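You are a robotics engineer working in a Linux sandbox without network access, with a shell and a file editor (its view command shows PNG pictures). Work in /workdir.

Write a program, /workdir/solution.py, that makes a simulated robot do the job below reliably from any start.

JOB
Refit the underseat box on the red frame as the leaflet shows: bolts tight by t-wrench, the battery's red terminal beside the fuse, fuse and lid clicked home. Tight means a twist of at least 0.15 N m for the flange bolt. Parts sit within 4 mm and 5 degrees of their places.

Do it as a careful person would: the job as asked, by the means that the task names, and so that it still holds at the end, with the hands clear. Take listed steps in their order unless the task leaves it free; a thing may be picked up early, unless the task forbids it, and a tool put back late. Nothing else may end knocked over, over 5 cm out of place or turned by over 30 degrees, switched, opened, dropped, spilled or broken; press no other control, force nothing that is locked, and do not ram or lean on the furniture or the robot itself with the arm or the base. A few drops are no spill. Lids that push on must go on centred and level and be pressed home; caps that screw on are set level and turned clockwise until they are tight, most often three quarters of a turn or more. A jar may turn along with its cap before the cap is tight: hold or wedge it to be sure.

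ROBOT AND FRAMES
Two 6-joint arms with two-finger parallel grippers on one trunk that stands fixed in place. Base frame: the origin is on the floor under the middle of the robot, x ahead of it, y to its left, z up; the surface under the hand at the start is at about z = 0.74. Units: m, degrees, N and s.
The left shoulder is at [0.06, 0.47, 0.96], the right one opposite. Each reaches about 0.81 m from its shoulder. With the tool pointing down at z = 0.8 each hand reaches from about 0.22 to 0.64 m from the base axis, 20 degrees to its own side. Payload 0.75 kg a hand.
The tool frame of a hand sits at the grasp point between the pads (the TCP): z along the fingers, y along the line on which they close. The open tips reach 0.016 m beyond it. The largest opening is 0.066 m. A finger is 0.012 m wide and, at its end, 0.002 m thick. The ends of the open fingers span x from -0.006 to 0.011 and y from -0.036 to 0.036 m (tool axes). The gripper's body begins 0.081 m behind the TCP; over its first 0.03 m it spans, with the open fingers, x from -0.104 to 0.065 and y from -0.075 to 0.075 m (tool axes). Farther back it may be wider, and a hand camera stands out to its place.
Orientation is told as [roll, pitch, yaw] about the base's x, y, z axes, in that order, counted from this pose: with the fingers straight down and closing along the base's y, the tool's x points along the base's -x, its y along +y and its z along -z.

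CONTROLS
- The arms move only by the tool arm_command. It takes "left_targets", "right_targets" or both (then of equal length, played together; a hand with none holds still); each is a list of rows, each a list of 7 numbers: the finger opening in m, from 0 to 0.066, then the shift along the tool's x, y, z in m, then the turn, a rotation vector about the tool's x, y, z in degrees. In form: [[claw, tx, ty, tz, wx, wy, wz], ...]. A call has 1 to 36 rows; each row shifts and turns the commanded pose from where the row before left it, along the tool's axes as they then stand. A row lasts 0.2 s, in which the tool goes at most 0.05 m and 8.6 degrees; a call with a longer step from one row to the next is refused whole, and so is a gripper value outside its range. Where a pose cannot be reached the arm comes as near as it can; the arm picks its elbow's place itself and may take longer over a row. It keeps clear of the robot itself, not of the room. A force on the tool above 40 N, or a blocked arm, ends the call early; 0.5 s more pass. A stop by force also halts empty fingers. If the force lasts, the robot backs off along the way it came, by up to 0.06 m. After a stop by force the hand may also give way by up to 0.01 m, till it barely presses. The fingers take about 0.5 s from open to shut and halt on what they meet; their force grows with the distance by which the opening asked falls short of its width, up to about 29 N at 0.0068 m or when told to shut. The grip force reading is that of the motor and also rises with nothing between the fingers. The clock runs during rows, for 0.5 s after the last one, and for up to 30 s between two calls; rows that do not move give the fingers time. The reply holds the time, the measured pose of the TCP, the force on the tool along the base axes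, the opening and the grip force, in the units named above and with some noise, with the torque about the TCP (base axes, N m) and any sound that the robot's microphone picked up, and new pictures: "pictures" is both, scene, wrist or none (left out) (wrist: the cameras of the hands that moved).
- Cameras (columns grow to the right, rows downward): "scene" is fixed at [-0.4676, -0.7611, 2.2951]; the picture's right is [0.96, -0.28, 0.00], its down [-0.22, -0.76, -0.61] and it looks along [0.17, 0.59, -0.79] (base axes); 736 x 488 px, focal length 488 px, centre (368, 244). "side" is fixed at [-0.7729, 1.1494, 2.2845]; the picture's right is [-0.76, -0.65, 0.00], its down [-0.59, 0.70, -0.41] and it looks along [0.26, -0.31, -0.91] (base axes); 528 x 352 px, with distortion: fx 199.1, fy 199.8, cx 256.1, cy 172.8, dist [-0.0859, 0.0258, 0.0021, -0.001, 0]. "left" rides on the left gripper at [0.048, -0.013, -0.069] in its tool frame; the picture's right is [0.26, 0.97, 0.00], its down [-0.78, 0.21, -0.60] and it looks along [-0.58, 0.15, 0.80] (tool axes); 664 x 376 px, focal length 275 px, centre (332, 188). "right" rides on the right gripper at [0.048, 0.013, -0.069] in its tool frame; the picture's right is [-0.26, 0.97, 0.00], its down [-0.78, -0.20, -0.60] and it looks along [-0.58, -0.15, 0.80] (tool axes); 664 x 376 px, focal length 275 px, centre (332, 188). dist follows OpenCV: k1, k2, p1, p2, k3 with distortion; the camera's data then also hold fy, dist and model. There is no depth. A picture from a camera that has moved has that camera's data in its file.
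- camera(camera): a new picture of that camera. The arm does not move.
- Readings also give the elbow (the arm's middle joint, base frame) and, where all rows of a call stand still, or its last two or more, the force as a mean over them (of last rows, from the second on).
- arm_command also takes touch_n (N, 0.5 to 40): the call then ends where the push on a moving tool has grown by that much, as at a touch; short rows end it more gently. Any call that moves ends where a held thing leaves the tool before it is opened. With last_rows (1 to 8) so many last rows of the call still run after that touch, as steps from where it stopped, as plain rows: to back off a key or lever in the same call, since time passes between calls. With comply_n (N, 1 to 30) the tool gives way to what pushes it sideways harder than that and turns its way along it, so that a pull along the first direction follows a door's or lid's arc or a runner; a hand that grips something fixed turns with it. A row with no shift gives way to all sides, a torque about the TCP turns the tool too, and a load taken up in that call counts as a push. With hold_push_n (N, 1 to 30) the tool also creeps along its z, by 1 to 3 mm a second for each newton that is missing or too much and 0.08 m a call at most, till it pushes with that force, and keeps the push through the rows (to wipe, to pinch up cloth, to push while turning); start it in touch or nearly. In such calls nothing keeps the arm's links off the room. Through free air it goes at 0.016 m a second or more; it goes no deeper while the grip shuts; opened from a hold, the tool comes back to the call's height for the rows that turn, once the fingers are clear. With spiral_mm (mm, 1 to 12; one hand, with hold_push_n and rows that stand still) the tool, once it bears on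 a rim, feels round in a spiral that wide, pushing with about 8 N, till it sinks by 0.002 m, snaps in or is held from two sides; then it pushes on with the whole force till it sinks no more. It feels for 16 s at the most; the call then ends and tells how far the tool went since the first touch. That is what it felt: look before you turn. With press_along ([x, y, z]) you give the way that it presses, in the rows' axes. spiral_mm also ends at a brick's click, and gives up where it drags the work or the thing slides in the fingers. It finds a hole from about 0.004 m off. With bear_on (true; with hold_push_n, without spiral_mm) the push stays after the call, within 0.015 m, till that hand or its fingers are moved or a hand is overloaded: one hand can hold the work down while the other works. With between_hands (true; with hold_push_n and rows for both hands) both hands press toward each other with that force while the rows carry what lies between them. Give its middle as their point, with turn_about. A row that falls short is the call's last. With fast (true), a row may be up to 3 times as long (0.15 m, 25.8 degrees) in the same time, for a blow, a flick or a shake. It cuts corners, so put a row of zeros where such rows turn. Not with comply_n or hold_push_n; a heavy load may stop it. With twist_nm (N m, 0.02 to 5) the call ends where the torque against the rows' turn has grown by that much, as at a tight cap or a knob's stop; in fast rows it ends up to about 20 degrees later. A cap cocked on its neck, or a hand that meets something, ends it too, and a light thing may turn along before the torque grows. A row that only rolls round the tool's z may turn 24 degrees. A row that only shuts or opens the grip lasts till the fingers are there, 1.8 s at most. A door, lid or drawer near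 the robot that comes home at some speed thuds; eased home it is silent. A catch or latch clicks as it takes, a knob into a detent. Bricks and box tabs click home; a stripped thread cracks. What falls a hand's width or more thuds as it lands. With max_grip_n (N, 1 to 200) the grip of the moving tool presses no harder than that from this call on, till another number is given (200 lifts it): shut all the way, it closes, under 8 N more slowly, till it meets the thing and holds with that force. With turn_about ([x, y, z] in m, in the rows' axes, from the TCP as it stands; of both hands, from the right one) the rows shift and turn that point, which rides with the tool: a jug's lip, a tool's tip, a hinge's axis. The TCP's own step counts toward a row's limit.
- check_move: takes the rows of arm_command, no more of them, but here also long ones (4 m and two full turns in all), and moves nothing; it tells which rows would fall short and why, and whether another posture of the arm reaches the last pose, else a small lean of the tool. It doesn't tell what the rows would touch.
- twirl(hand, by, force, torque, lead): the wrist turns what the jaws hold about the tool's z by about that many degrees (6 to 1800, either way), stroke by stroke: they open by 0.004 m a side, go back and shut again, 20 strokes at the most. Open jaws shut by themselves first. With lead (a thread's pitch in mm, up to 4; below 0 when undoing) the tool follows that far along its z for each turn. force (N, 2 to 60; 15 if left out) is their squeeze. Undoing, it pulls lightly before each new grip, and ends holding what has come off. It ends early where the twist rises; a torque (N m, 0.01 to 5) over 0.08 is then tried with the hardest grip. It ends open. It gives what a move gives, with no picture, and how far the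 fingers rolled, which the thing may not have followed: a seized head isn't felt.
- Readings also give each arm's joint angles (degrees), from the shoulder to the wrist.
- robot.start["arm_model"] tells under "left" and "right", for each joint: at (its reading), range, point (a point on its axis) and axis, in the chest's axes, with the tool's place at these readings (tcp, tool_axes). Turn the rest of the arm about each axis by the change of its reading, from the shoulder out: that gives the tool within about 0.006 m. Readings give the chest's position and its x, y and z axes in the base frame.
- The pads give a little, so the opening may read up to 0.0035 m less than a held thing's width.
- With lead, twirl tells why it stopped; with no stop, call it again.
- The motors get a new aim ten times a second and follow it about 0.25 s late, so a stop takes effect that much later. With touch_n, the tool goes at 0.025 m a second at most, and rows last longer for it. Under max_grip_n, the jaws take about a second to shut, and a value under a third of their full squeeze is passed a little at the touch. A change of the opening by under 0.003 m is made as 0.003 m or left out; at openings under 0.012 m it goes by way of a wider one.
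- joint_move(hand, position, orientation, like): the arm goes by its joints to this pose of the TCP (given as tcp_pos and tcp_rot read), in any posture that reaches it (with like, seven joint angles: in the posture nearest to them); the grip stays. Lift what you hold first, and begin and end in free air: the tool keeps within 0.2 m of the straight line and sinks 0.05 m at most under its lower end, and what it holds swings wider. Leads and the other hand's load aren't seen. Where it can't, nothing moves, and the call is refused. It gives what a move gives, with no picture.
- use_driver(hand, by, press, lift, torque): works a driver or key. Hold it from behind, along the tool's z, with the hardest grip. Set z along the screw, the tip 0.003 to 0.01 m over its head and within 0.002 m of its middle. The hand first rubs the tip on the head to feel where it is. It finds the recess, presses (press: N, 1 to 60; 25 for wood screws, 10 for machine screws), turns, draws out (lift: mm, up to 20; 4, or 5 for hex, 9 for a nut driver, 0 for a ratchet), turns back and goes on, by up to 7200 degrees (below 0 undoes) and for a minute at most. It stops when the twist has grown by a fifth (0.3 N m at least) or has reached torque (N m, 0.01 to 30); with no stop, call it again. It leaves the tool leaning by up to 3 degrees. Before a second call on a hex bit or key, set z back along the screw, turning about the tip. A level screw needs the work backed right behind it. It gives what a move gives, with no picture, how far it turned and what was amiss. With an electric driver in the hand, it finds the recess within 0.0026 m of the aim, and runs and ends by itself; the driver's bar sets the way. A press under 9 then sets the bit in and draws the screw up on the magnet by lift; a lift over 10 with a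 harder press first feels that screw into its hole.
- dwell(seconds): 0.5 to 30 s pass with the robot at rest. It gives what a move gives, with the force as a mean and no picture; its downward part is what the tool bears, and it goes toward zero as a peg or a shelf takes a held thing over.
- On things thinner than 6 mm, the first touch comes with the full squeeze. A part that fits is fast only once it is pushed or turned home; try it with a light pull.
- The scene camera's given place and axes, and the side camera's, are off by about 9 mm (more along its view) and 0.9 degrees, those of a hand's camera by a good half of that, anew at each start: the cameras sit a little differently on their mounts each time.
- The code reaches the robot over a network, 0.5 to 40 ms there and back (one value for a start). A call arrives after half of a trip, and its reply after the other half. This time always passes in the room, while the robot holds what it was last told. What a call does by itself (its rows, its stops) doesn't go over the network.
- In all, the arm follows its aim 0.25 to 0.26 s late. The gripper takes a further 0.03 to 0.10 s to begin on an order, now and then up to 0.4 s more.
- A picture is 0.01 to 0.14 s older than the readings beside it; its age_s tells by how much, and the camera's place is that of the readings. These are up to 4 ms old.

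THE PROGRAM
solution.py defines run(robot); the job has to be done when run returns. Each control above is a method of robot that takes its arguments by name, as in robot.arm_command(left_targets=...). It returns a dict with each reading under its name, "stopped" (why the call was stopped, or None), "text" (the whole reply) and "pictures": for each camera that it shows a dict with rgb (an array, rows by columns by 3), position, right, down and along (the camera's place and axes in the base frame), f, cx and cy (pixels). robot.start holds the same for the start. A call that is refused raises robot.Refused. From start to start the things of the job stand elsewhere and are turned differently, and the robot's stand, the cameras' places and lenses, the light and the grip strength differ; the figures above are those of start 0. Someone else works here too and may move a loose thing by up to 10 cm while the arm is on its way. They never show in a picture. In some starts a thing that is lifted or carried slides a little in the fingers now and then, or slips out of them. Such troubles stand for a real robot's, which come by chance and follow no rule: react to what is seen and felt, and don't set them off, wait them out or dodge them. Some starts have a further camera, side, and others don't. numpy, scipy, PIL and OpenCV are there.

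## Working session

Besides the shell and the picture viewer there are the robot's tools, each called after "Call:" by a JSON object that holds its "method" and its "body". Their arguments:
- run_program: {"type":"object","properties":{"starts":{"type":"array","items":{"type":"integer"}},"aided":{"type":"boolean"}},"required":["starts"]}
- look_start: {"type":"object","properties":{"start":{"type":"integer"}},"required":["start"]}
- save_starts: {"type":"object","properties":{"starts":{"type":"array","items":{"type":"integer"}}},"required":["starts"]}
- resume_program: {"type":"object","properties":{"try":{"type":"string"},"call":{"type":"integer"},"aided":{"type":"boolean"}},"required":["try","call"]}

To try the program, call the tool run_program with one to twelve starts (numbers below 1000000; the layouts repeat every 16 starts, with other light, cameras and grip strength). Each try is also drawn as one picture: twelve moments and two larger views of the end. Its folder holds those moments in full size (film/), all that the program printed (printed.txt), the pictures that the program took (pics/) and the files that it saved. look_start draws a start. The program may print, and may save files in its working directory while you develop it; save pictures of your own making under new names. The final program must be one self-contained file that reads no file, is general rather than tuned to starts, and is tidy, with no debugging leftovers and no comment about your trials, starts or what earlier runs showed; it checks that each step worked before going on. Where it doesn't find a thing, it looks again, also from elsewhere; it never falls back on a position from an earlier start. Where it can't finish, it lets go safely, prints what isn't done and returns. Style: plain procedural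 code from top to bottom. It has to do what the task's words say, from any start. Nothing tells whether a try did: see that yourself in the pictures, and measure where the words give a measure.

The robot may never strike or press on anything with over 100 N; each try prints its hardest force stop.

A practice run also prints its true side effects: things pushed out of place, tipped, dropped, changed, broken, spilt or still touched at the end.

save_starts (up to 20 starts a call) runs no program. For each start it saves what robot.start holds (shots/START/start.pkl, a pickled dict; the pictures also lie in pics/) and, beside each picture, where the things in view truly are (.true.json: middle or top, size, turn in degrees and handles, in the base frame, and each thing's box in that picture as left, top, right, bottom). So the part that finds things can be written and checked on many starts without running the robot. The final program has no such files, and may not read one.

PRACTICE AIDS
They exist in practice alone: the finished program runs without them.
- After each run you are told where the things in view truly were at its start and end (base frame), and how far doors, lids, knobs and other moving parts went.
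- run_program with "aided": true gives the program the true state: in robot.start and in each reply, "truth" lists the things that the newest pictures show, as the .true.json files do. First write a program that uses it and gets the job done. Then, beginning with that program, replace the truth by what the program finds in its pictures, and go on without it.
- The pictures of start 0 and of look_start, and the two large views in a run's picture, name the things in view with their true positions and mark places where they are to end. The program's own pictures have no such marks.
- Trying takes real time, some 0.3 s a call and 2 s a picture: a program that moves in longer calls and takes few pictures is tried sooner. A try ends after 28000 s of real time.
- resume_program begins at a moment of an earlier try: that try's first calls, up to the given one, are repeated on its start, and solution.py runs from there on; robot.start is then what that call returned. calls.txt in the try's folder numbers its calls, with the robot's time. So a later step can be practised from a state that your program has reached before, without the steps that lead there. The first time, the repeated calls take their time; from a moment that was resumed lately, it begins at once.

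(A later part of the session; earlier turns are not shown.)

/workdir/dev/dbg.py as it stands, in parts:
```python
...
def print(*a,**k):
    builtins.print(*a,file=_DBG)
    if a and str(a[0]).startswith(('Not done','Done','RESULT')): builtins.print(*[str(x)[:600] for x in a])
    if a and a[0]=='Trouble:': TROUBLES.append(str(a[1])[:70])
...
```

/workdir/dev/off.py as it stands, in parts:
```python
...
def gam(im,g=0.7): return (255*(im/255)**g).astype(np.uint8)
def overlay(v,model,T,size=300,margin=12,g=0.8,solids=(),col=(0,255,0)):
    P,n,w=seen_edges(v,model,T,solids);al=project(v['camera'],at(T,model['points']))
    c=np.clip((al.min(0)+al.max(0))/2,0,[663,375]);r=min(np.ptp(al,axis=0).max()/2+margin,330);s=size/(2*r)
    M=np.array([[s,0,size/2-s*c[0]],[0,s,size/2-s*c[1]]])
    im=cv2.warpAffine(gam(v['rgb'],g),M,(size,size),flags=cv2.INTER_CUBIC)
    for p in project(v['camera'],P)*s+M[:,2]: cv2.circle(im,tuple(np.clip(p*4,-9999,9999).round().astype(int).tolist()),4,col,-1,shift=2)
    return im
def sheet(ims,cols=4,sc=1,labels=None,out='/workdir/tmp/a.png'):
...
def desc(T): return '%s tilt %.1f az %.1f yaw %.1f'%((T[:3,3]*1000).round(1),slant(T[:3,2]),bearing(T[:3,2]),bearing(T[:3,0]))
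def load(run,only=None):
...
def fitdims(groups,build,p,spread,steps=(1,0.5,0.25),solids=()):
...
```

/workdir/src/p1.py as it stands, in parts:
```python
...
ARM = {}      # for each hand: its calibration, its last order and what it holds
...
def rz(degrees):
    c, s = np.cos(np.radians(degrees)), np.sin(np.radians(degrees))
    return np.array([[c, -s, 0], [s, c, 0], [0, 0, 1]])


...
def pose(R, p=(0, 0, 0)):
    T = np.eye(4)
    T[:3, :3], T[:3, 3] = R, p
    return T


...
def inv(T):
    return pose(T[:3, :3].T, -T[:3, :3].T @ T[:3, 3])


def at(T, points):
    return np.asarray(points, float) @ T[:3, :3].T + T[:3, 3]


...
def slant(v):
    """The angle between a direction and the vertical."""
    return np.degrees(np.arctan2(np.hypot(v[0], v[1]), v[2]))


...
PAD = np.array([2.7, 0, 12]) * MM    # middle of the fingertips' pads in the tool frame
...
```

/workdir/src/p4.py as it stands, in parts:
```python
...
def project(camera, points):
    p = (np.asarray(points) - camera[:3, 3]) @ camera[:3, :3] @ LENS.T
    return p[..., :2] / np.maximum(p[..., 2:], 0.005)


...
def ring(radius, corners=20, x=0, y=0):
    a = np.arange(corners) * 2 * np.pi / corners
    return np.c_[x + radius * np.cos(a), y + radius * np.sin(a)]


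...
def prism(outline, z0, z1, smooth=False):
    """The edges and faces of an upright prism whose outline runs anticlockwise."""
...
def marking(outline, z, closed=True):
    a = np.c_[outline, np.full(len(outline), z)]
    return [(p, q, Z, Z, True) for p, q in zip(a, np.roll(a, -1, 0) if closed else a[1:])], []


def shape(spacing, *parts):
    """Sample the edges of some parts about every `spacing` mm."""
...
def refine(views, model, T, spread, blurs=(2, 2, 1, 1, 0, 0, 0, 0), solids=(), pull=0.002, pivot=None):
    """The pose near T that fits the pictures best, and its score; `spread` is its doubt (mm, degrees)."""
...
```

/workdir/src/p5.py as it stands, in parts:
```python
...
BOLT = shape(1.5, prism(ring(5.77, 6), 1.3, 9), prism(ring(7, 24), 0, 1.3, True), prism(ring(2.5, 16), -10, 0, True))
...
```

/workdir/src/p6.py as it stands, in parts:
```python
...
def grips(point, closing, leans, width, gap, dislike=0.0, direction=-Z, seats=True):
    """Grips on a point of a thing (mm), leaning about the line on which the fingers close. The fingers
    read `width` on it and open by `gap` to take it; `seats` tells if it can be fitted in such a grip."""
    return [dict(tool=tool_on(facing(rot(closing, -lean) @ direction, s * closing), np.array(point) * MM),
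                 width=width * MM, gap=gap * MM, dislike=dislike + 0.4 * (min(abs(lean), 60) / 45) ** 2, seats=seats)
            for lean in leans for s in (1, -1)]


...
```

```bash
cd /workdir && cat $(ls -d runs/* | tail -1)/debug.txt
```

```text
resumed /workdir/runs/043_start0/ck_04.pkl
== step 4 starting bolt 2 call 301 t 630.1 cpu 0 pics 0 06:28:16
   ring [-1.8  0.5  0.9] 0.48
   see bolt 2 [388.4 483.2 755.4] tilt 100.7 az -107.8 yaw 70.9 0.49 | TRUE off [ 0.6 -0.4  0.5] yaw -108 tilt 100
   see battery [544.8 351.9 740.1] tilt 0.2 az -126.0 yaw -113.9 0.43 | TRUE off [ 0.7 -0.2 -3.6] yaw -114 tilt 0
   see lid [597.5 505.6 740.7] tilt 0.1 az -47.5 yaw 169.0 0.41 | TRUE off [ 0.6 -0.5  0.7] yaw 169 tilt 0
   pre bolt 2 left [385.3 473.5 765.1] tilt 134.3 az 72.2 yaw -107.8 [-0.  -0.7 -0.1] 0.32 | TRUE off [ 0.6 -1.1  0.3] yaw -108 tilt 100
   settle True 0 [ 0.4 -0.1  0.9] [-0.2 -0.1  0. ]
   settle False 2 [-0.5  0.9  1.1] [-0.1  0.  -0.1]
   hold bolt 2 [ 0.8 -1.   1.1] tilt 4.8 az 172.0 yaw -1.6 0.42 0.0126 | TRUE off [-0.7 -1.  -1.3] yaw -78 tilt 100
   hold bolt 2 [-0.3 -0.4 -0. ] tilt 1.8 az 156.1 yaw 0.6 0.43 0.0126 | TRUE off [-0.3 -2.   1.6] yaw 100 tilt 4
   settle False 6 [-0.7  0.1 -0.4] [-0.  -0.  -0.5]
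   enter 0 0 [1.4 1.  5.6] tilt 0.7 az -145.4 yaw 0.0 | TRUE off [-0.5 -1.6  1.1] yaw 99 tilt 11
   hold bolt 2 [-0.   0.4  0.5] tilt 4.0 az -68.9 yaw -1.1 0.45 0.0126 | TRUE off [ 0.4 -1.   1.9] yaw 99 tilt 11
   settle True 1 [-0.   0.1  0.4] [ 0.5 -0.1  0.1]
   enter -1 0 [ 1.5 -0.8  2. ] tilt 0.2 az -160.4 yaw 0.3 | TRUE off [-0.2 -1.2  1.5] yaw 100 tilt 0
   turned [-0.8 -0.9  1.7] tilt 0.2 az 145.4 yaw -114.8 | TRUE off [-0.6 -0.5  1.2] yaw 60 tilt 0
   started [ 0.2 -0.7 -0.1] tilt 1.7 az 49.5 yaw 0.2 0.36 | TRUE off [ 0.4 -0.3 -0.6] yaw 60 tilt 0
== step 5 starting bolt 3 call 354 t 720.7 cpu 9 pics 18 06:29:00
   ring [-0.6 -0.7 -0.2] 0.53
   see bolt 3 [430.2 414.7 747.5] tilt 104.3 az -24.0 yaw 90.4 0.51 | TRUE off [ 0.7 -0.1  0.6] yaw 37 tilt 106
   see battery [544.8 351.9 740.2] tilt 0.3 az -147.4 yaw -113.9 0.52 | TRUE off [ 0.6 -0.2 -3.4] yaw -114 tilt 0
   see lid [597.5 505.6 740.6] tilt 0.1 az -83.5 yaw 169.4 0.41 | TRUE off [ 0.6 -0.5  0.6] yaw 169 tilt 0
   pre bolt 3 left [435.4 412.3 758.7] tilt 178.3 az -24.0 yaw 156.0 [-0.4  0.5 -0.1] 0.2 | TRUE off [0.4 0.4 0.6] yaw 37 tilt 106
   settle False 4 [-0.7 -0.2  0.2] [-0.4 -0.5 -0.1]
   settle False 2 [-1.5  0.5 -0.2] [-0.2 -0.1  0.2]
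   put down bolt 3 [282.9  -3.8 747.8] tilt 106.0 az -100.0 yaw 80.0
   see bolt 3 [281.6  -7.  746.7] tilt 103.5 az -99.3 yaw 17.5 0.53 | TRUE off [-0.3 -0.5 -0.2] yaw -36 tilt 107
   pre bolt 3 right [279.9 -17.5 755.9] tilt 131.5 az 80.7 yaw -99.3 [ 0.6 -0.5 -0. ] 0.35 | TRUE off [ 0.3 -1.  -0.2] yaw -36 tilt 107
   settle True 3 [-0.2  0.5  0.8] [0.4 0.1 0.1]
   settle True 0 [ 0.4 -0.1  0.6] [-0.1  0.2  0.2]
   hold bolt 3 [0.7 0.4 0.5] tilt 4.7 az 168.9 yaw 3.5 0.46 0.0126 | TRUE off [ 0.7 -1.9 -1.4] yaw -32 tilt 103
   hold bolt 3 [ 0.2  0.1 -0.4] tilt 1.7 az -31.3 yaw 0.6 0.44 0.0126 | TRUE off [-2.2  0.8  1.7] yaw -64 tilt 5
   settle True 3 [ 0.2 -0.2  0.6] [-0.5  0.1  0.4]
   enter 0 0 [0.9 0.6 2.2] tilt 0.8 az 164.9 yaw -0.1 | TRUE off [-1.5  0.4  1.2] yaw -64 tilt 0
   turned [-0.5  0.8  2.1] tilt 0.9 az -131.2 yaw 109.9 | TRUE off [-0.9  1.3  1.1] yaw -104 tilt 0
   started [ 0.1 -0.6  0.8] tilt 1.0 az -132.9 yaw 15.3 0.35 | TRUE off [-0.3 -0.1 -0.2] yaw -104 tilt 0
== step 6 starting bolt 4 call 419 t 857.4 cpu 22 pics 35 06:29:59
   ring [-0.9 -0.   0.3] 0.51
   see bolt 4 [363.3 324.1 754.9] tilt 95.6 az 1.6 yaw -154.0 0.55 | TRUE off [-0.2  0.1 -0. ] yaw 79 tilt 92
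   see battery [544.4 351.8 740.4] tilt 0.3 az -150.7 yaw -114.2 0.41 | TRUE off [ 0.3 -0.3 -3.3] yaw -114 tilt 0
   pre bolt 4 left [356.9 324.  767.9] tilt 169.6 az 1.6 yaw -178.4 [ 0.2 -0.1 -0.1] 0.21 | TRUE off [-0.  -0.  -0.1] yaw 79 tilt 92
   settle True 0 [ 0.1 -0.1 -0.4] [-0.2 -0.   0.2]
   settle True 0 [-0.7  0.4 -1.2] [ 0.   0.3 -0.2]
   put down bolt 4 [282.9  -3.8 747.8] tilt 106.0 az -100.0 yaw 80.0
   see bolt 4 [283.1  -7.6 747.3] tilt 102.8 az -113.0 yaw -1.9 0.55 | TRUE off [ 0.3 -0.1  0.5] yaw -46 tilt 106
   pre bolt 4 left [282.  -10.2 758.9] tilt 170.2 az 67.0 yaw -113.0 [-0.1 -0.3  0. ] 0.22 | TRUE off [ 0.1 -0.5  0.5] yaw -46 tilt 106
   settle True 1 [-0.4 -0.6  0. ] [-0.1 -0.   0.1]
   settle True 0 [0.2 0.4 0.3] [-0.2 -0.  -0.1]
   put down bolt 4 [282.9  -3.8 747.8] tilt 106.0 az -100.0 yaw 80.0
   see bolt 4 [283.7  -3.5 746.5] tilt 104.5 az -101.6 yaw 11.5 0.54 | TRUE off [ 0.8 -0.1 -0.4] yaw -35 tilt 107
   pre bolt 4 right [281.8 -12.7 756.4] tilt 138.5 az 78.4 yaw -101.6 [-0.2  0.8  0. ] 0.31 | TRUE off [ 0.6  0.8 -0.4] yaw -35 tilt 107
   settle True 2 [0.3 0.4 0. ] [-0.2  0.3  0. ]
   settle True 0 [1.  0.2 0.2] [ 0.1  0.2 -0.1]
   hold bolt 4 [0.6 0.6 1.7] tilt 15.9 az 166.8 yaw 2.3 0.39 0.0126 | TRUE off [ 0.5 -1.5 -2.5] yaw -30 tilt 103
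   hold bolt 4 [ 0.9  0.1 -0. ] tilt 2.6 az -121.8 yaw 0.2 0.45 0.0126 | TRUE off [-1.5  2.9  1.3] yaw -109 tilt 14
   settle True 2 [-0.3 -0.2  0.4] [-0.1  0.1 -0.1]
   enter 0 0 [ 1.4 -0.4  5.6] tilt 0.7 az 148.6 yaw -0.1 | TRUE off [-0.7  1.8  1.2] yaw -109 tilt 15
   hold bolt 4 [0.  0.9 0. ] tilt 4.9 az -1.0 yaw 6.0 0.38 0.0126 | TRUE off [-1.6  2.3  1.5] yaw -109 tilt 15
   settle True 1 [ 0.3 -0.   0.5] [0.2 0.1 0.2]
   enter -1 0 [-0.2 -1.9  6.2] tilt 0.9 az 144.8 yaw -0.1 | TRUE off [-1.7  1.6  1.8] yaw -115 tilt 10
   hold bolt 4 [-0.  -0.1  0.1] tilt 1.3 az 87.6 yaw 0.6 0.4 0.0126 | TRUE off [-2.   2.5  1. ] yaw -114 tilt 10
   settle True 3 [ 0.2 -0.2 -0.2] [-0.2 -0.2 -0.2]
   enter 1 0 [2.  0.3 5.4] tilt 0.9 az 139.7 yaw -0.1 | TRUE off [-1.4  2.2  1. ] yaw -116 tilt 14
   hold bolt 4 [ 0.2 -0.1 -0.1] tilt 0.8 az 27.9 yaw 0.6 0.41 0.0126 | TRUE off [-1.7  3.   1.7] yaw -115 tilt 15
   settle True 6 [-0.2 -0.3 -0.2] [-0.2 -0.  -0.2]
   enter 0 -1 [ 1.4 -3.   5.5] tilt 0.8 az 130.3 yaw -0.2 | TRUE off [-1.1  2.5  1.1] yaw -116 tilt 14
   hold bolt 4 [ 0.1 -0.2  0.2] tilt 0.7 az 125.3 yaw 0.3 0.44 0.0126 | TRUE off [-1.2  3.   2. ] yaw -116 tilt 14
   settle True 3 [ 0.1 -0.3 -0.4] [ 0.3  0.  -0.2]
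   enter 0 1 [-0.8 -0.8  6.5] tilt 0.7 az 108.4 yaw -0.2 | TRUE off [-1.7  2.8  2.1] yaw -117 tilt 15
   hold bolt 4 [-0.2  0.2 -0.1] tilt 2.1 az -40.2 yaw 0.1 0.35 0.0126 | TRUE off [-1.6  2.9  2. ] yaw -116 tilt 15
   settle True 4 [-0.1 -0.1  0.2] [-0.6 -0.4  0.1]
   enter -1 -1 [ 0.6 -2.9  6.4] tilt 0.9 az 128.8 yaw -0.2 | TRUE off [-1.   2.7  2. ] yaw -117 tilt 14
   hold bolt 4 [-0.4  0.5  0.5] tilt 7.5 az -3.3 yaw 1.2 0.3 0.0126 | TRUE off [-1.3  1.7  3.2] yaw -116 tilt 14
   settle True 3 [-0.1 -0.1 -0.5] [0.2 0.  0.1]
   enter -1 1 [-0.7 -1.6  6.9] tilt 1.1 az 153.4 yaw -0.2 | TRUE off [-1.   1.1  2.5] yaw -117 tilt 7
   hold bolt 4 [0.7 0.4 0.2] tilt 7.3 az 151.0 yaw 0.1 0.28 0.0126 | TRUE off [-2.6  1.9  2.9] yaw -117 tilt 8
   settle True 2 [ 0.   0.2 -0.7] [-0.4 -0.3  0.3]
   enter 1 -1 [3.6 0.5 2.9] tilt 0.5 az 146.1 yaw 0.3 | TRUE off [-2.1  3.7  2.5] yaw -117 tilt 0
   turned [1.3 3.7 3.1] tilt 1.0 az -147.5 yaw 64.9 | TRUE off [0.6 4.1 2.7] yaw -158 tilt 0
   started [ 0.2 -0.9  0.3] tilt 1.8 az -135.2 yaw 20.9 0.34 | TRUE off [-0.5 -0.5 -0.1] yaw -158 tilt 0
== step -1 end call 548 t 1075.8 cpu 39 pics 69 06:31:42
Not done: tightening bolt 1
RESULT t 1082.8 cpu 39 calls 251 pics 69 troubles []
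```

```bash
cd /workdir && export OMP_NUM_THREADS=1 && cat > tmp/t4.py <<'E'
exec(open('/workdir/dev/off.py').read())
V,L=load('044',lambda v:abs(v['gap']-0.0126)<0.001)
V=[v for v in V if 'rgb' in v]
ims=[];lab=[]
for v in V:
    c=project(ARM[v['hand']]['mount'],PAD).astype(int)
    ims.append(gam(v['rgb'][max(c[1]-60,0):c[1]+60,c[0]-60:c[0]+60],0.7))
    t=min((t for t in v['truth'] if t['name']=='flange bolt'),key=lambda t:np.linalg.norm(t['centre']-v['tool'][:3,3]))
    lab.append('%d t%.0f tool%.0f'%(v['call'],t['tilt'],180-slant(v['tool'][:3,2])))
print(t)
sheet(ims[:24],6,2,lab)
E
python tmp/t4.py
```

```text
{'name': 'flange bolt', 'centre': [0.58, -0.132, 0.869], 'size': [0.014, 0.014, 0.019], 'yaw': -158.0, 'tilt': 0, 'foot_top_z': [0.859, 0.878]}
```

View /workdir/tmp/a.png

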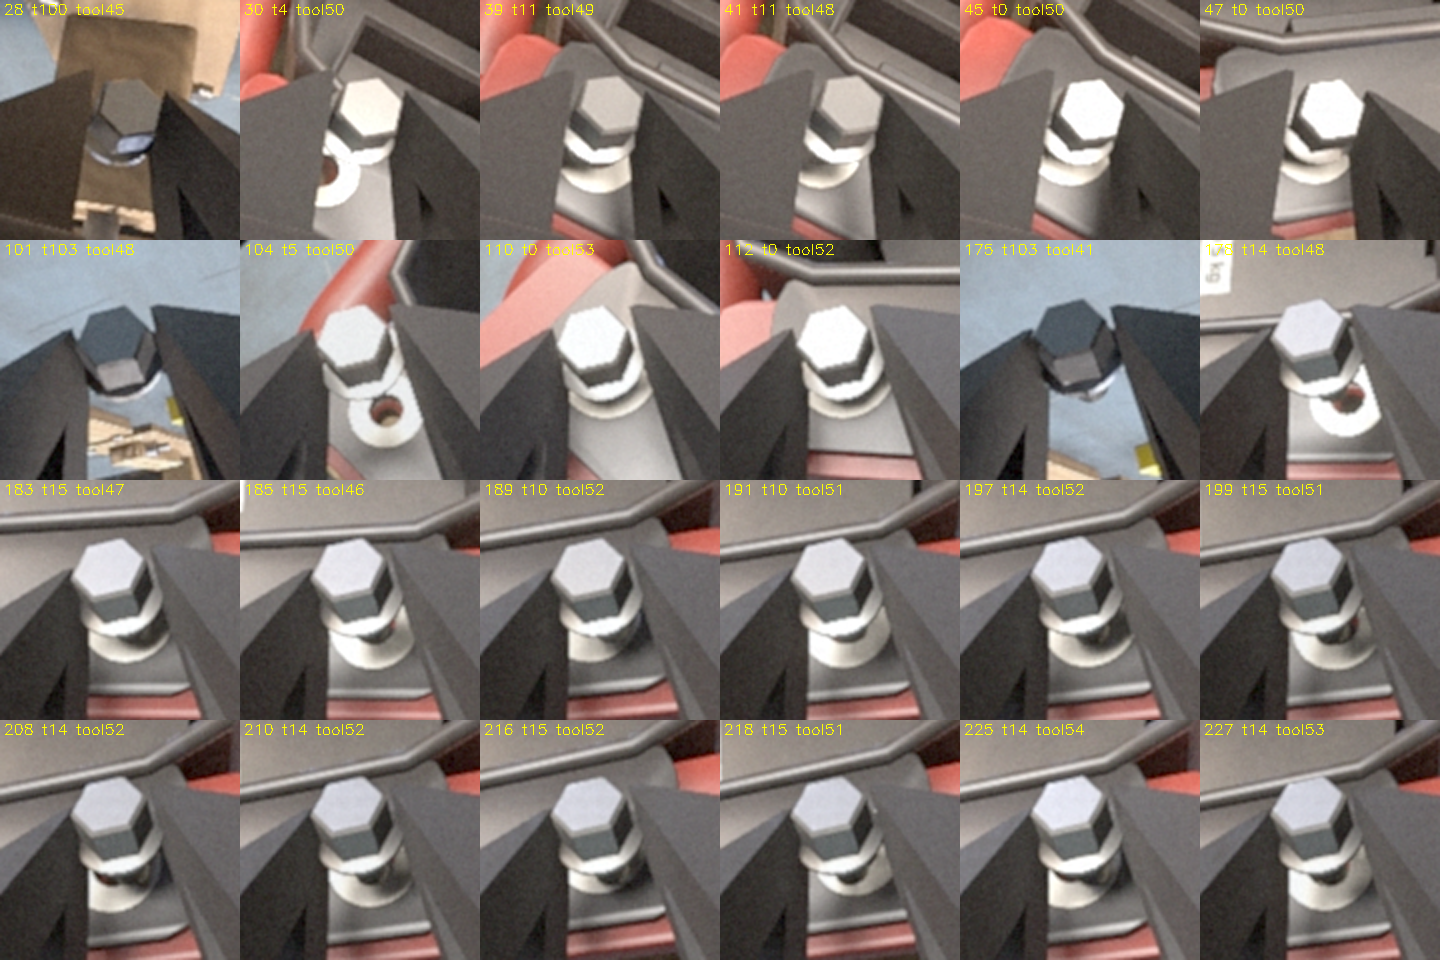

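```bash
cd /workdir && export OMP_NUM_THREADS=1 && cat > tmp/t4.py <<'E'
exec(open('/workdir/dev/off.py').read())
G=[]
for run in ('043','044'):
  V,L=load(run,lambda v:abs(v['gap']-0.0126)<0.001)
  for v in V:
    if 'rgb' not in v: continue
    t=min((t for t in v['truth'] if t['name']=='flange bolt'),key=lambda t:np.linalg.norm(t['centre']-v['tool'][:3,3]))
    G.append((v,t))
def mk(r=5.77,top=9,ch=0.6,fl=1.3,R=7):
    return shape(1.5, prism(ring(r, 6), fl, top-ch), marking(ring(r-ch*1.1,6),top), prism(ring(R, 24), 0, fl, True), prism(ring(2.5, 16), -10, 0, True))
ims=[];groups=[]
for model in (BOLT,mk()):
  print()
  for v,t in G[:22]:
    tool=v['tool'];lean=180-slant(tool[:3,2])
    lean=t['tilt']-lean if t['tilt']>50 else 55
    I0=inv(grips((0,0,3.5),Y,(lean,),12.6,24)[1]['tool'])
    w=dict(v,camera=ARM[v['hand']]['mount'])
    fits=[refine([w],model,I0@pose(rz(s)),[1,0.7,1,3,6,4],pivot=PAD) for s in range(0,60,15)]
    I,sc=max(fits,key=lambda f:f[1]);P=tool@I
    print(v['call'],v['hand'],round(sc,2),'tilt %.1f true %d'%(slant(P[:3,2]),t['tilt']),((at(P,[0,0,-0.0005])-t['centre'])*1000).round(1),desc(I))
    if model is not BOLT: ims.append(overlay(w,model,I,240));groups.append([[w],I])
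sheet(ims,6)
fitdims(groups[::2],mk,dict(r=5.77,top=9,ch=0.6,fl=1.3,R=7),[0.3,0.3,0.5,1,2,2],(0.3,0.15))
E
python tmp/t4.py
```

```text
45 left 0.67 tilt 98.8 true 99 [-0.5 -0.7 -0. ] [ 0.5  0.  14.4] tilt 129.6 az 1.8 yaw -17.7
48 left 0.64 tilt 10.0 true 6 [-1.1  1.1  0.8] [ 1.3  1.3 13.2] tilt 134.2 az -14.4 yaw -8.5
55 left 0.66 tilt 11.0 true 7 [ 1.4  1.1 -0.9] [ 0.3  0.1 13.8] tilt 125.6 az 2.3 yaw -18.0
57 left 0.67 tilt 9.0 true 7 [ 1.2  0.1 -1. ] [ 0.4  0.  14.1] tilt 127.9 az 2.0 yaw -18.7
61 left 0.63 tilt 9.4 true 0 [ 0.8  1.5 -1.5] [-0.1  0.7 13.4] tilt 126.8 az -4.5 yaw -12.5
63 left 0.52 tilt 14.6 true 0 [ 1.8  0.5 -2.4] [-0.8  0.4 13.9] tilt 122.4 az 4.8 yaw -22.0
28 left 0.4 tilt 106.8 true 100 [1.4 1.  0.8] [-1.3 -0.3 15.2] tilt 118.3 az 5.2 yaw -61.4
30 left 0.54 tilt 6.9 true 4 [0.3 0.4 0.6] [-0.4  0.2 13.6] tilt 123.2 az 2.3 yaw -0.1
39 left 0.59 tilt 4.8 true 11 [0.3 0.4 0.7] [ 0.2  0.1 13.5] tilt 126.0 az -1.6 yaw 3.4
41 left 0.57 tilt 5.3 true 11 [0.9 0.7 0.2] [-0.1  0.  14.2] tilt 126.4 az -0.3 yaw 3.5
45 left 0.52 tilt 11.2 true 0 [-0.   1.2 -0.6] [-0.9  0.1 13.8] tilt 119.1 az 7.1 yaw 5.5
47 left 0.56 tilt 11.5 true 0 [ 1.   1.5 -0.1] [-0.5  0.2 13.2] tilt 118.4 az 3.7 yaw 5.3
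101 right 0.47 tilt 107.2 true 103 [1.3 0.5 0.7] [-0.2 -0.5 16. ] tilt 121.2 az 3.0 yaw -46.7
104 right 0.4 tilt 2.2 true 5 [-1.6  0.4 -1. ] [ 0.3 -0.5 17.2] tilt 130.9 az 1.5 yaw -38.2
110 right 0.48 tilt 3.7 true 0 [-0.6 -0.1 -1. ] [ 0.5 -0.5 16.5] tilt 131.0 az 1.3 yaw -40.3
112 right 0.5 tilt 3.6 true 0 [-0.2  0.6 -1.3] [ 0.4 -0.1 16.8] tilt 130.9 az -1.2 yaw -42.0
175 right 0.52 tilt 99.8 true 103 [ 1.7  1.7 -1.8] [ 1.1 -1.1 15.9] tilt 121.3 az 5.3 yaw -46.9
178 right 0.53 tilt 9.6 true 14 [-1.8  1.8 -2.5] [ 1.1 -0.9 16.8] tilt 125.0 az 3.1 yaw -43.0
183 right 0.54 tilt 9.6 true 15 [-0.6  0.5 -2.4] [ 1.  -0.9 16.4] tilt 124.2 az 3.1 yaw -46.0
185 right 0.52 tilt 11.6 true 15 [-0.9  1.1 -3. ] [ 0.5 -1.1 17.1] tilt 123.0 az 3.8 yaw -46.9
189 right 0.5 tilt 10.3 true 10 [-0.5  0.1 -1.4] [ 1.  -0.4 15.6] tilt 117.7 az -1.3 yaw -51.2
191 right 0.48 tilt 3.5 true 10 [-1.   2.  -3.1] [ 1.1 -0.4 16.9] tilt 125.2 az -1.0 yaw -44.4

45 left 0.66 tilt 100.2 true 99 [-0.3 -0.1 -0.1] [ 1.   0.1 14. ] tilt 128.3 az 0.9 yaw -17.3
48 left 0.6 tilt 13.0 true 6 [-0.7  1.6  0.3] [ 0.6  1.2 13.2] tilt 123.8 az -8.3 yaw -12.9
55 left 0.62 tilt 12.3 true 7 [ 1.1  1.  -1.1] [ 0.4  0.3 14.1] tilt 123.5 az 0.3 yaw -16.6
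57 left 0.64 tilt 9.0 true 7 [ 0.6  0.2 -0.6] [ 0.8  0.5 14. ] tilt 126.6 az -2.0 yaw -19.4
61 left 0.63 tilt 9.5 true 0 [ 0.8  1.1 -1.2] [ 0.3  0.5 13.4] tilt 126.6 az -3.4 yaw -13.8
63 left 0.5 tilt 13.7 true 0 [ 1.9  1.3 -0.5] [ 0.3  1.  12.3] tilt 122.3 az -5.4 yaw -14.3
28 left 0.4 tilt 104.1 true 100 [ 1.1 -1.6  1. ] [ 0.3 -0.9 13.2] tilt 120.8 az 7.6 yaw 14.0
30 left 0.51 tilt 10.5 true 4 [0.1 0.2 0.9] [-0.1  0.5 13.5] tilt 119.4 az 2.0 yaw -2.0
39 left 0.62 tilt 15.5 true 11 [0.2 0.8 0.6] [-0.   0.1 13.4] tilt 115.8 az 2.5 yaw 3.9
41 left 0.67 tilt 17.1 true 11 [1.4 1.4 0.7] [-0.1 -0.6 13.6] tilt 116.5 az 8.1 yaw 4.7
45 left 0.58 tilt 2.4 true 0 [ 0.5 -0.2 -0.4] [ 0.2  0.1 14.8] tilt 128.7 az 5.7 yaw 3.8
47 left 0.56 tilt 5.9 true 0 [0.7 0.8 0.2] [ 0.2  0.3 13.6] tilt 124.0 az 3.3 yaw 4.2
101 right 0.5 tilt 105.9 true 103 [ 0.7 -0.4  0.8] [ 0.4 -0.2 15.2] tilt 122.5 az -0.4 yaw -44.5
104 right 0.46 tilt 4.6 true 5 [-0.7  0.3 -0.5] [ 0.3 -0.1 16.2] tilt 125.1 az -1.5 yaw -43.7
110 right 0.51 tilt 2.5 true 0 [-0.2 -0.1 -0.4] [ 0.8 -0.3 15.9] tilt 129.7 az -1.0 yaw -41.4
112 right 0.52 tilt 3.5 true 0 [-0.3  0.5 -0.6] [ 0.9 -0.2 16.3] tilt 131.1 az 0.6 yaw -42.1
175 right 0.51 tilt 102.6 true 103 [ 1.3  1.5 -1.6] [ 1.1 -0.8 15.7] tilt 118.6 az 2.5 yaw -50.4
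178 right 0.55 tilt 12.8 true 14 [-1.5  1.3 -1.5] [ 1.4 -0.9 15.7] tilt 121.4 az 3.4 yaw -45.2
183 right 0.59 tilt 11.7 true 15 [-0.2  0.1 -1.7] [ 1.3 -0.6 15.6] tilt 121.6 az 1.0 yaw -47.2
185 right 0.58 tilt 14.2 true 15 [-0.4  0.7 -2. ] [ 0.9 -0.7 16.1] tilt 119.7 az 0.7 yaw -49.1
189 right 0.57 tilt 6.8 true 10 [-0.6  0.3 -1.1] [ 1.4 -0.6 15.6] tilt 121.4 az 0.7 yaw -45.8
191 right 0.55 tilt 7.3 true 10 [-1.   1.3 -2.5] [ 1.1 -0.5 16.1] tilt 121.7 az 0.9 yaw -47.1
{'r': 5.77, 'top': 9, 'ch': 0.6, 'fl': 1.6, 'R': 7} 0.5558 ['[ 1.   0.1 13.8] tilt 127.6 az 1.1 yaw -17.2', '[ 0.4  0.3 14. ] tilt 122.6 az 0.6 yaw -16.6', '[ 0.3  0.6 13.4] tilt 125.8 az -4.2 yaw -14.8', '[ 0.4 -1.1 13.3] tilt 121.6 az 8.8 yaw 17.3', '[ 0.1  0.3 13.3] tilt 115.8 az 1.6 yaw 1.2', '[ 0.2  0.  14.7] tilt 128.6 az 5.9 yaw 3.6', '[ 0.4 -0.3 15.2] tilt 122.6 az 0.1 yaw -44.8', '[ 0.7 -0.3 16. ] tilt 129.9 az -0.6 yaw -41.1', '[ 1.  -0.9 15.8] tilt 118.9 az 2.8 yaw -49.9', '[ 1.2 -0.6 15.8] tilt 121.9 az 0.7 yaw -47.2', '[ 1.3 -0.6 15.8] tilt 121.6 az 0.8 yaw -45.6']
{'r': 5.77, 'top': 9, 'ch': 0.6, 'fl': 1.75, 'R': 7} 0.5529 ['[ 1.   0.  13.7] tilt 127.8 az 0.7 yaw -17.0', '[ 0.3  0.3 14. ] tilt 122.1 az 0.4 yaw -16.8', '[ 0.2  0.7 13.3] tilt 124.6 az -4.6 yaw -16.0', '[ 0.4 -1.2 13.4] tilt 121.7 az 8.7 yaw 18.6', '[ 0.3  0.4 13.4] tilt 116.8 az 0.6 yaw -1.8', '[ 0.1  0.  14.8] tilt 128.4 az 6.0 yaw 3.8', '[ 0.3 -0.2 15.3] tilt 122.6 az -0.3 yaw -45.3', '[ 0.7 -0.3 16. ] tilt 129.6 az -1.0 yaw -41.7', '[ 1.  -0.9 15.8] tilt 118.8 az 2.8 yaw -50.3', '[ 1.2 -0.6 15.8] tilt 121.9 az 1.0 yaw -47.2', '[ 1.3 -0.6 15.8] tilt 121.5 az 0.5 yaw -45.8']
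```

View /workdir/tmp/a.png

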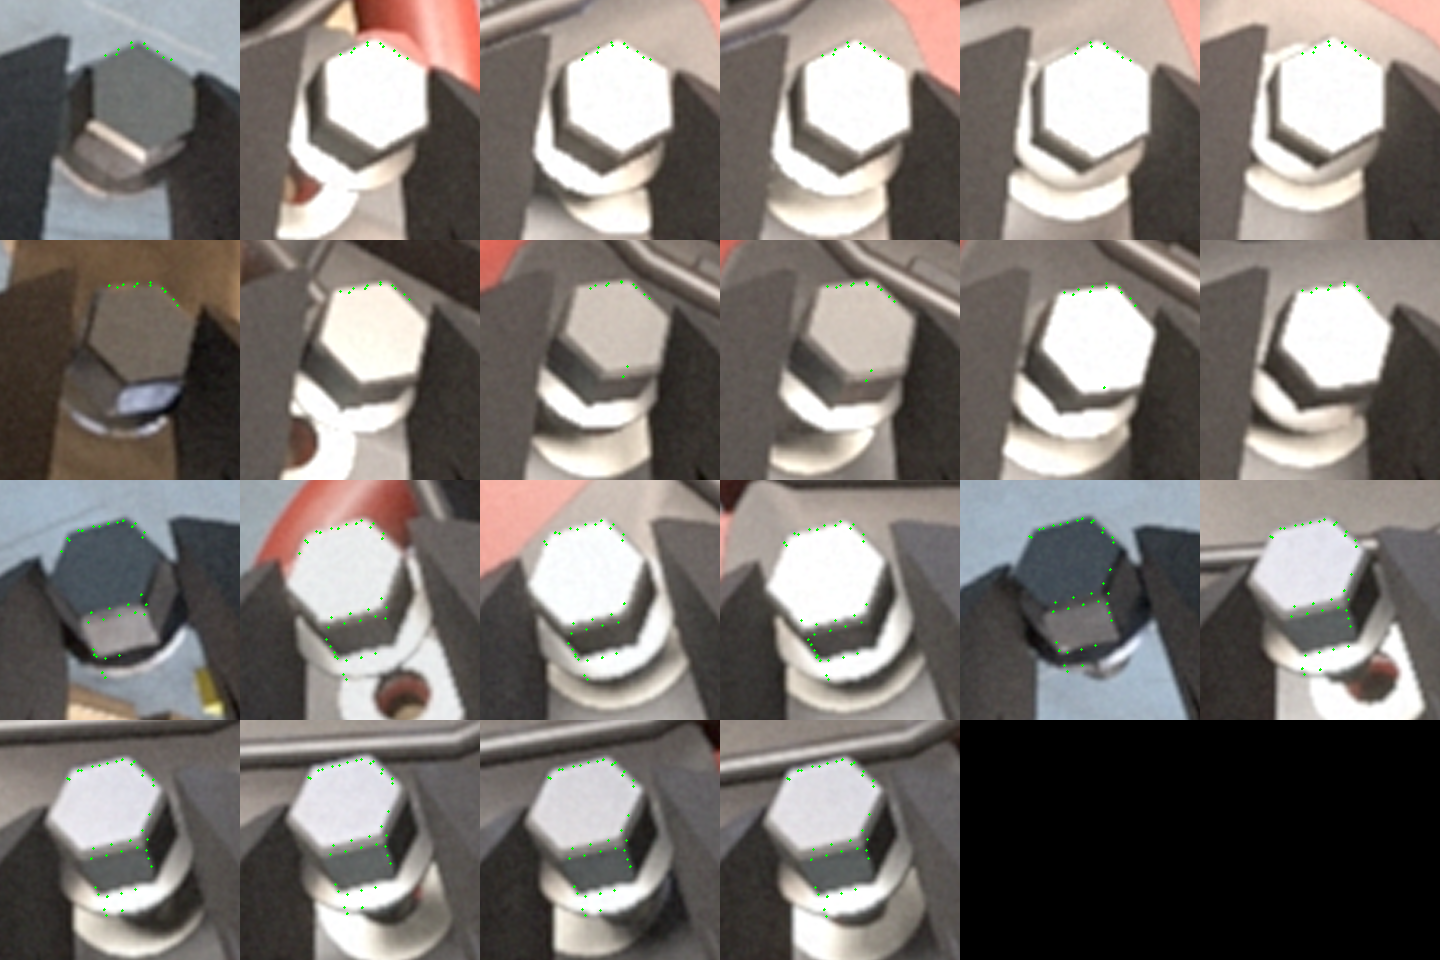

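```bash
cd /workdir && export OMP_NUM_THREADS=1 && sed -i "s/w=dict(v,camera=ARM\[v\['hand'\]\]\['mount'\])/w=dict(v,camera=ARM[v['hand']]['mount'],free=np.ones((376,664),np.uint8))/" tmp/t4.py && python tmp/t4.py
```

```text
45 left 0.32 tilt 92.1 true 99 [ 0.3 -0.8 -1. ] [ 1.2  0.8 15. ] tilt 136.3 az -2.4 yaw -20.1
48 left 0.34 tilt 8.0 true 6 [-0.8  0.5 -1.5] [ 0.   0.8 15.2] tilt 127.3 az -1.8 yaw -20.9
55 left 0.41 tilt 4.3 true 7 [ 0.1  0.3 -2.1] [ 0.5  0.7 15.5] tilt 131.0 az -3.0 yaw -14.7
57 left 0.4 tilt 5.3 true 7 [-0.  -0.4 -2.2] [ 0.3  0.8 15.7] tilt 130.3 az -3.0 yaw -14.9
61 left 0.41 tilt 3.0 true 0 [-0.2 -0.  -3.5] [-0.3  0.8 16.1] tilt 133.2 az -1.8 yaw -11.8
63 left 0.41 tilt 2.2 true 0 [-0.5  0.4 -3. ] [ 0.3  0.9 15.7] tilt 137.4 az -4.9 yaw -15.2
28 left 0.24 tilt 106.3 true 100 [ 0.7 -0.5  1.2] [-0.4 -0.2 13.7] tilt 118.9 az -1.5 yaw 3.9
30 left 0.29 tilt 3.3 true 4 [ 0.7 -0.9 -0.4] [-0.3  0.2 15.3] tilt 127.0 az 1.7 yaw 9.3
39 left 0.34 tilt 3.5 true 11 [ 0.4 -0.9 -0.4] [ 0.2  0.3 15.2] tilt 127.5 az -4.2 yaw -66.5
41 left 0.32 tilt 5.8 true 11 [ 0.8 -0.4 -1.1] [-0.4  0.4 15.9] tilt 125.9 az -2.7 yaw -66.8
45 left 0.37 tilt 4.2 true 0 [ 0.4 -0.3  0.3] [ 0.7  0.2 14.4] tilt 133.6 az 0.7 yaw 9.3
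47 left 0.38 tilt 7.8 true 0 [-0.6 -0.4 -1. ] [ 0.2  0.9 15.4] tilt 135.2 az -5.0 yaw -60.6
101 right 0.37 tilt 97.3 true 103 [ 1.   0.3 -0.4] [ 0.7 -0.3 16.5] tilt 131.1 az -0.1 yaw -45.3
104 right 0.35 tilt 2.0 true 5 [-1.2  0.5 -0.6] [ 0.4 -0.3 16.6] tilt 128.2 az -2.6 yaw -46.2
110 right 0.4 tilt 4.7 true 0 [-0.  0. -0.] [ 1.  -0.1 15.6] tilt 131.9 az -1.8 yaw -42.2
112 right 0.42 tilt 2.7 true 0 [-0.   0.1 -1.1] [ 0.2 -0.1 16.3] tilt 126.0 az -1.8 yaw -46.1
175 right 0.32 tilt 101.2 true 103 [ 0.9  1.2 -1.4] [ 1.3 -0.4 15.2] tilt 120.1 az 1.1 yaw -49.4
178 right 0.35 tilt 6.3 true 14 [-0.9  1.6 -1.3] [ 1.7 -0.2 15.6] tilt 126.3 az -2.7 yaw -44.7
183 right 0.38 tilt 8.2 true 15 [-0.1  0.4 -1.6] [ 1.5 -0.5 15.7] tilt 125.0 az 0.1 yaw -45.6
185 right 0.34 tilt 15.9 true 15 [-0.   0.4 -1.3] [ 1.1 -0.4 15.4] tilt 117.9 az -2.2 yaw -53.8
189 right 0.38 tilt 4.4 true 10 [-0.3  0.4 -0.9] [ 1.6 -0.3 15.4] tilt 123.7 az -2.6 yaw -48.5
191 right 0.37 tilt 9.5 true 10 [-0.9  1.  -2.5] [ 1.  -0.4 15.8] tilt 119.2 az -2.1 yaw -51.8

45 left 0.35 tilt 96.7 true 99 [-0.  -0.9 -0.7] [ 1.   0.5 14.9] tilt 131.7 az 0.4 yaw -16.5
48 left 0.39 tilt 7.5 true 6 [-0.7  0.5 -0.9] [ 0.4  0.7 14.7] tilt 127.7 az -2.0 yaw -19.5
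55 left 0.46 tilt 3.5 true 7 [ 0.2  0.3 -1.4] [ 0.9  0.6 15. ] tilt 131.6 az -4.0 yaw -14.9
57 left 0.45 tilt 4.9 true 7 [ 0.1 -0.3 -1.5] [ 0.7  0.6 15.1] tilt 130.6 az -3.7 yaw -15.3
61 left 0.48 tilt 3.0 true 0 [-0.2 -0.2 -1.7] [ 1.   0.7 14.8] tilt 138.0 az -6.3 yaw -13.6
63 left 0.44 tilt 2.7 true 0 [-0.3  0.4 -2.2] [ 0.8  0.8 15. ] tilt 137.0 az -6.1 yaw -14.7
28 left 0.29 tilt 98.3 true 100 [ 0.8 -0.5  0. ] [ 0.3 -0.2 14.5] tilt 127.0 az 0.2 yaw 6.6
30 left 0.37 tilt 1.9 true 4 [ 0.8 -1.1 -0.3] [-0.1  0.2 15.4] tilt 127.8 az 0.1 yaw 9.8
39 left 0.4 tilt 6.6 true 11 [ 0.6 -0.6 -0.5] [ 0.1  0.1 15. ] tilt 124.3 az -1.2 yaw -66.7
41 left 0.39 tilt 7.5 true 11 [ 1.  -0.1 -0.4] [-0.   0.1 15.2] tilt 124.2 az -0.1 yaw 11.9
45 left 0.42 tilt 2.5 true 0 [ 0.3 -0.4 -0.8] [-0.1  0.3 15.1] tilt 130.4 az -0.1 yaw -60.7
47 left 0.41 tilt 5.6 true 0 [-0.5 -0.3 -1.1] [ 0.2  0.9 15.5] tilt 132.6 az -3.7 yaw -61.9
101 right 0.38 tilt 98.2 true 103 [ 1.   0.2 -0.5] [ 0.9 -0.4 16.6] tilt 130.2 az -0.5 yaw -41.4
104 right 0.4 tilt 3.1 true 5 [-0.9  0.5 -0.4] [ 0.5 -0.1 16.3] tilt 126.6 az -1.8 yaw -42.8
110 right 0.45 tilt 1.7 true 0 [-0.2  0.1 -0.7] [ 0.6 -0.1 16.1] tilt 128.7 az -1.3 yaw -44.2
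112 right 0.46 tilt 1.4 true 0 [-0.  -0.1 -0.6] [ 0.5 -0.1 15.9] tilt 126.6 az -0.5 yaw -46.1
175 right 0.36 tilt 101.9 true 103 [ 0.7  0.6 -1.3] [ 1.6 -0.4 14.8] tilt 119.4 az 1.3 yaw -48.2
178 right 0.4 tilt 8.2 true 14 [-0.9  1.5 -0.9] [ 1.9 -0.3 15.3] tilt 124.7 az -1.3 yaw -45.2
183 right 0.43 tilt 15.1 true 15 [ 0.2 -0.4 -1.3] [ 1.2 -0.3 14.9] tilt 118.0 az -1.3 yaw -51.3
185 right 0.41 tilt 15.4 true 15 [ 0.1  0.3 -1.1] [ 1.2 -0.4 15.2] tilt 118.4 az -1.6 yaw -51.7
189 right 0.42 tilt 7.9 true 10 [-0.3  0.2 -1.2] [ 1.3 -0.3 15.6] tilt 120.2 az -2.3 yaw -49.5
191 right 0.42 tilt 10.0 true 10 [-0.8  0.9 -2.3] [ 1.1 -0.3 15.6] tilt 118.8 az -1.9 yaw -51.1
{'r': 5.77, 'top': 9, 'ch': 0.6, 'fl': 1.3, 'R': 7} 0.4039 ['[ 0.9  0.5 15. ] tilt 131.9 az 0.5 yaw -16.0', '[ 0.9  0.6 15. ] tilt 131.5 az -3.9 yaw -14.7', '[ 1.2  0.7 14.7] tilt 138.3 az -7.1 yaw -12.9', '[ 0.3 -0.2 14.6] tilt 127.2 az 0.0 yaw 6.6', '[ 0.   0.2 15.2] tilt 124.5 az -1.3 yaw -67.1', '[-0.   0.3 15.2] tilt 130.8 az -0.1 yaw -60.7', '[ 0.7 -0.3 16.9] tilt 129.7 az -1.9 yaw -43.5', '[ 0.5 -0.2 16.4] tilt 129.0 az -1.3 yaw -44.0', '[ 1.6 -0.4 14.8] tilt 119.2 az 1.2 yaw -48.5', '[ 1.2 -0.3 15. ] tilt 117.8 az -1.6 yaw -51.5', '[ 1.2 -0.3 15.6] tilt 119.8 az -2.2 yaw -49.7']
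{'r': 5.77, 'top': 9, 'ch': 0.6, 'fl': 1.3, 'R': 6.85} 0.4035 ['[ 1.   0.5 15. ] tilt 132.1 az 0.2 yaw -15.7', '[ 0.9  0.6 15.1] tilt 131.3 az -3.8 yaw -14.6', '[ 1.2  0.7 14.7] tilt 138.4 az -7.6 yaw -12.4', '[ 0.3 -0.2 14.6] tilt 127.4 az -0.1 yaw 6.9', '[-0.   0.1 15.2] tilt 124.5 az -1.0 yaw -67.2', '[-0.   0.3 15.2] tilt 131.0 az 0.1 yaw -60.7', '[ 0.5 -0.3 17.1] tilt 129.4 az -2.0 yaw -43.8', '[ 0.3 -0.2 16.6] tilt 129.0 az -1.0 yaw -43.6', '[ 1.6 -0.4 14.9] tilt 119.3 az 1.3 yaw -48.5', '[ 1.2 -0.3 15. ] tilt 117.7 az -1.6 yaw -51.7', '[ 1.2 -0.3 15.7] tilt 119.9 az -2.4 yaw -49.8']
```

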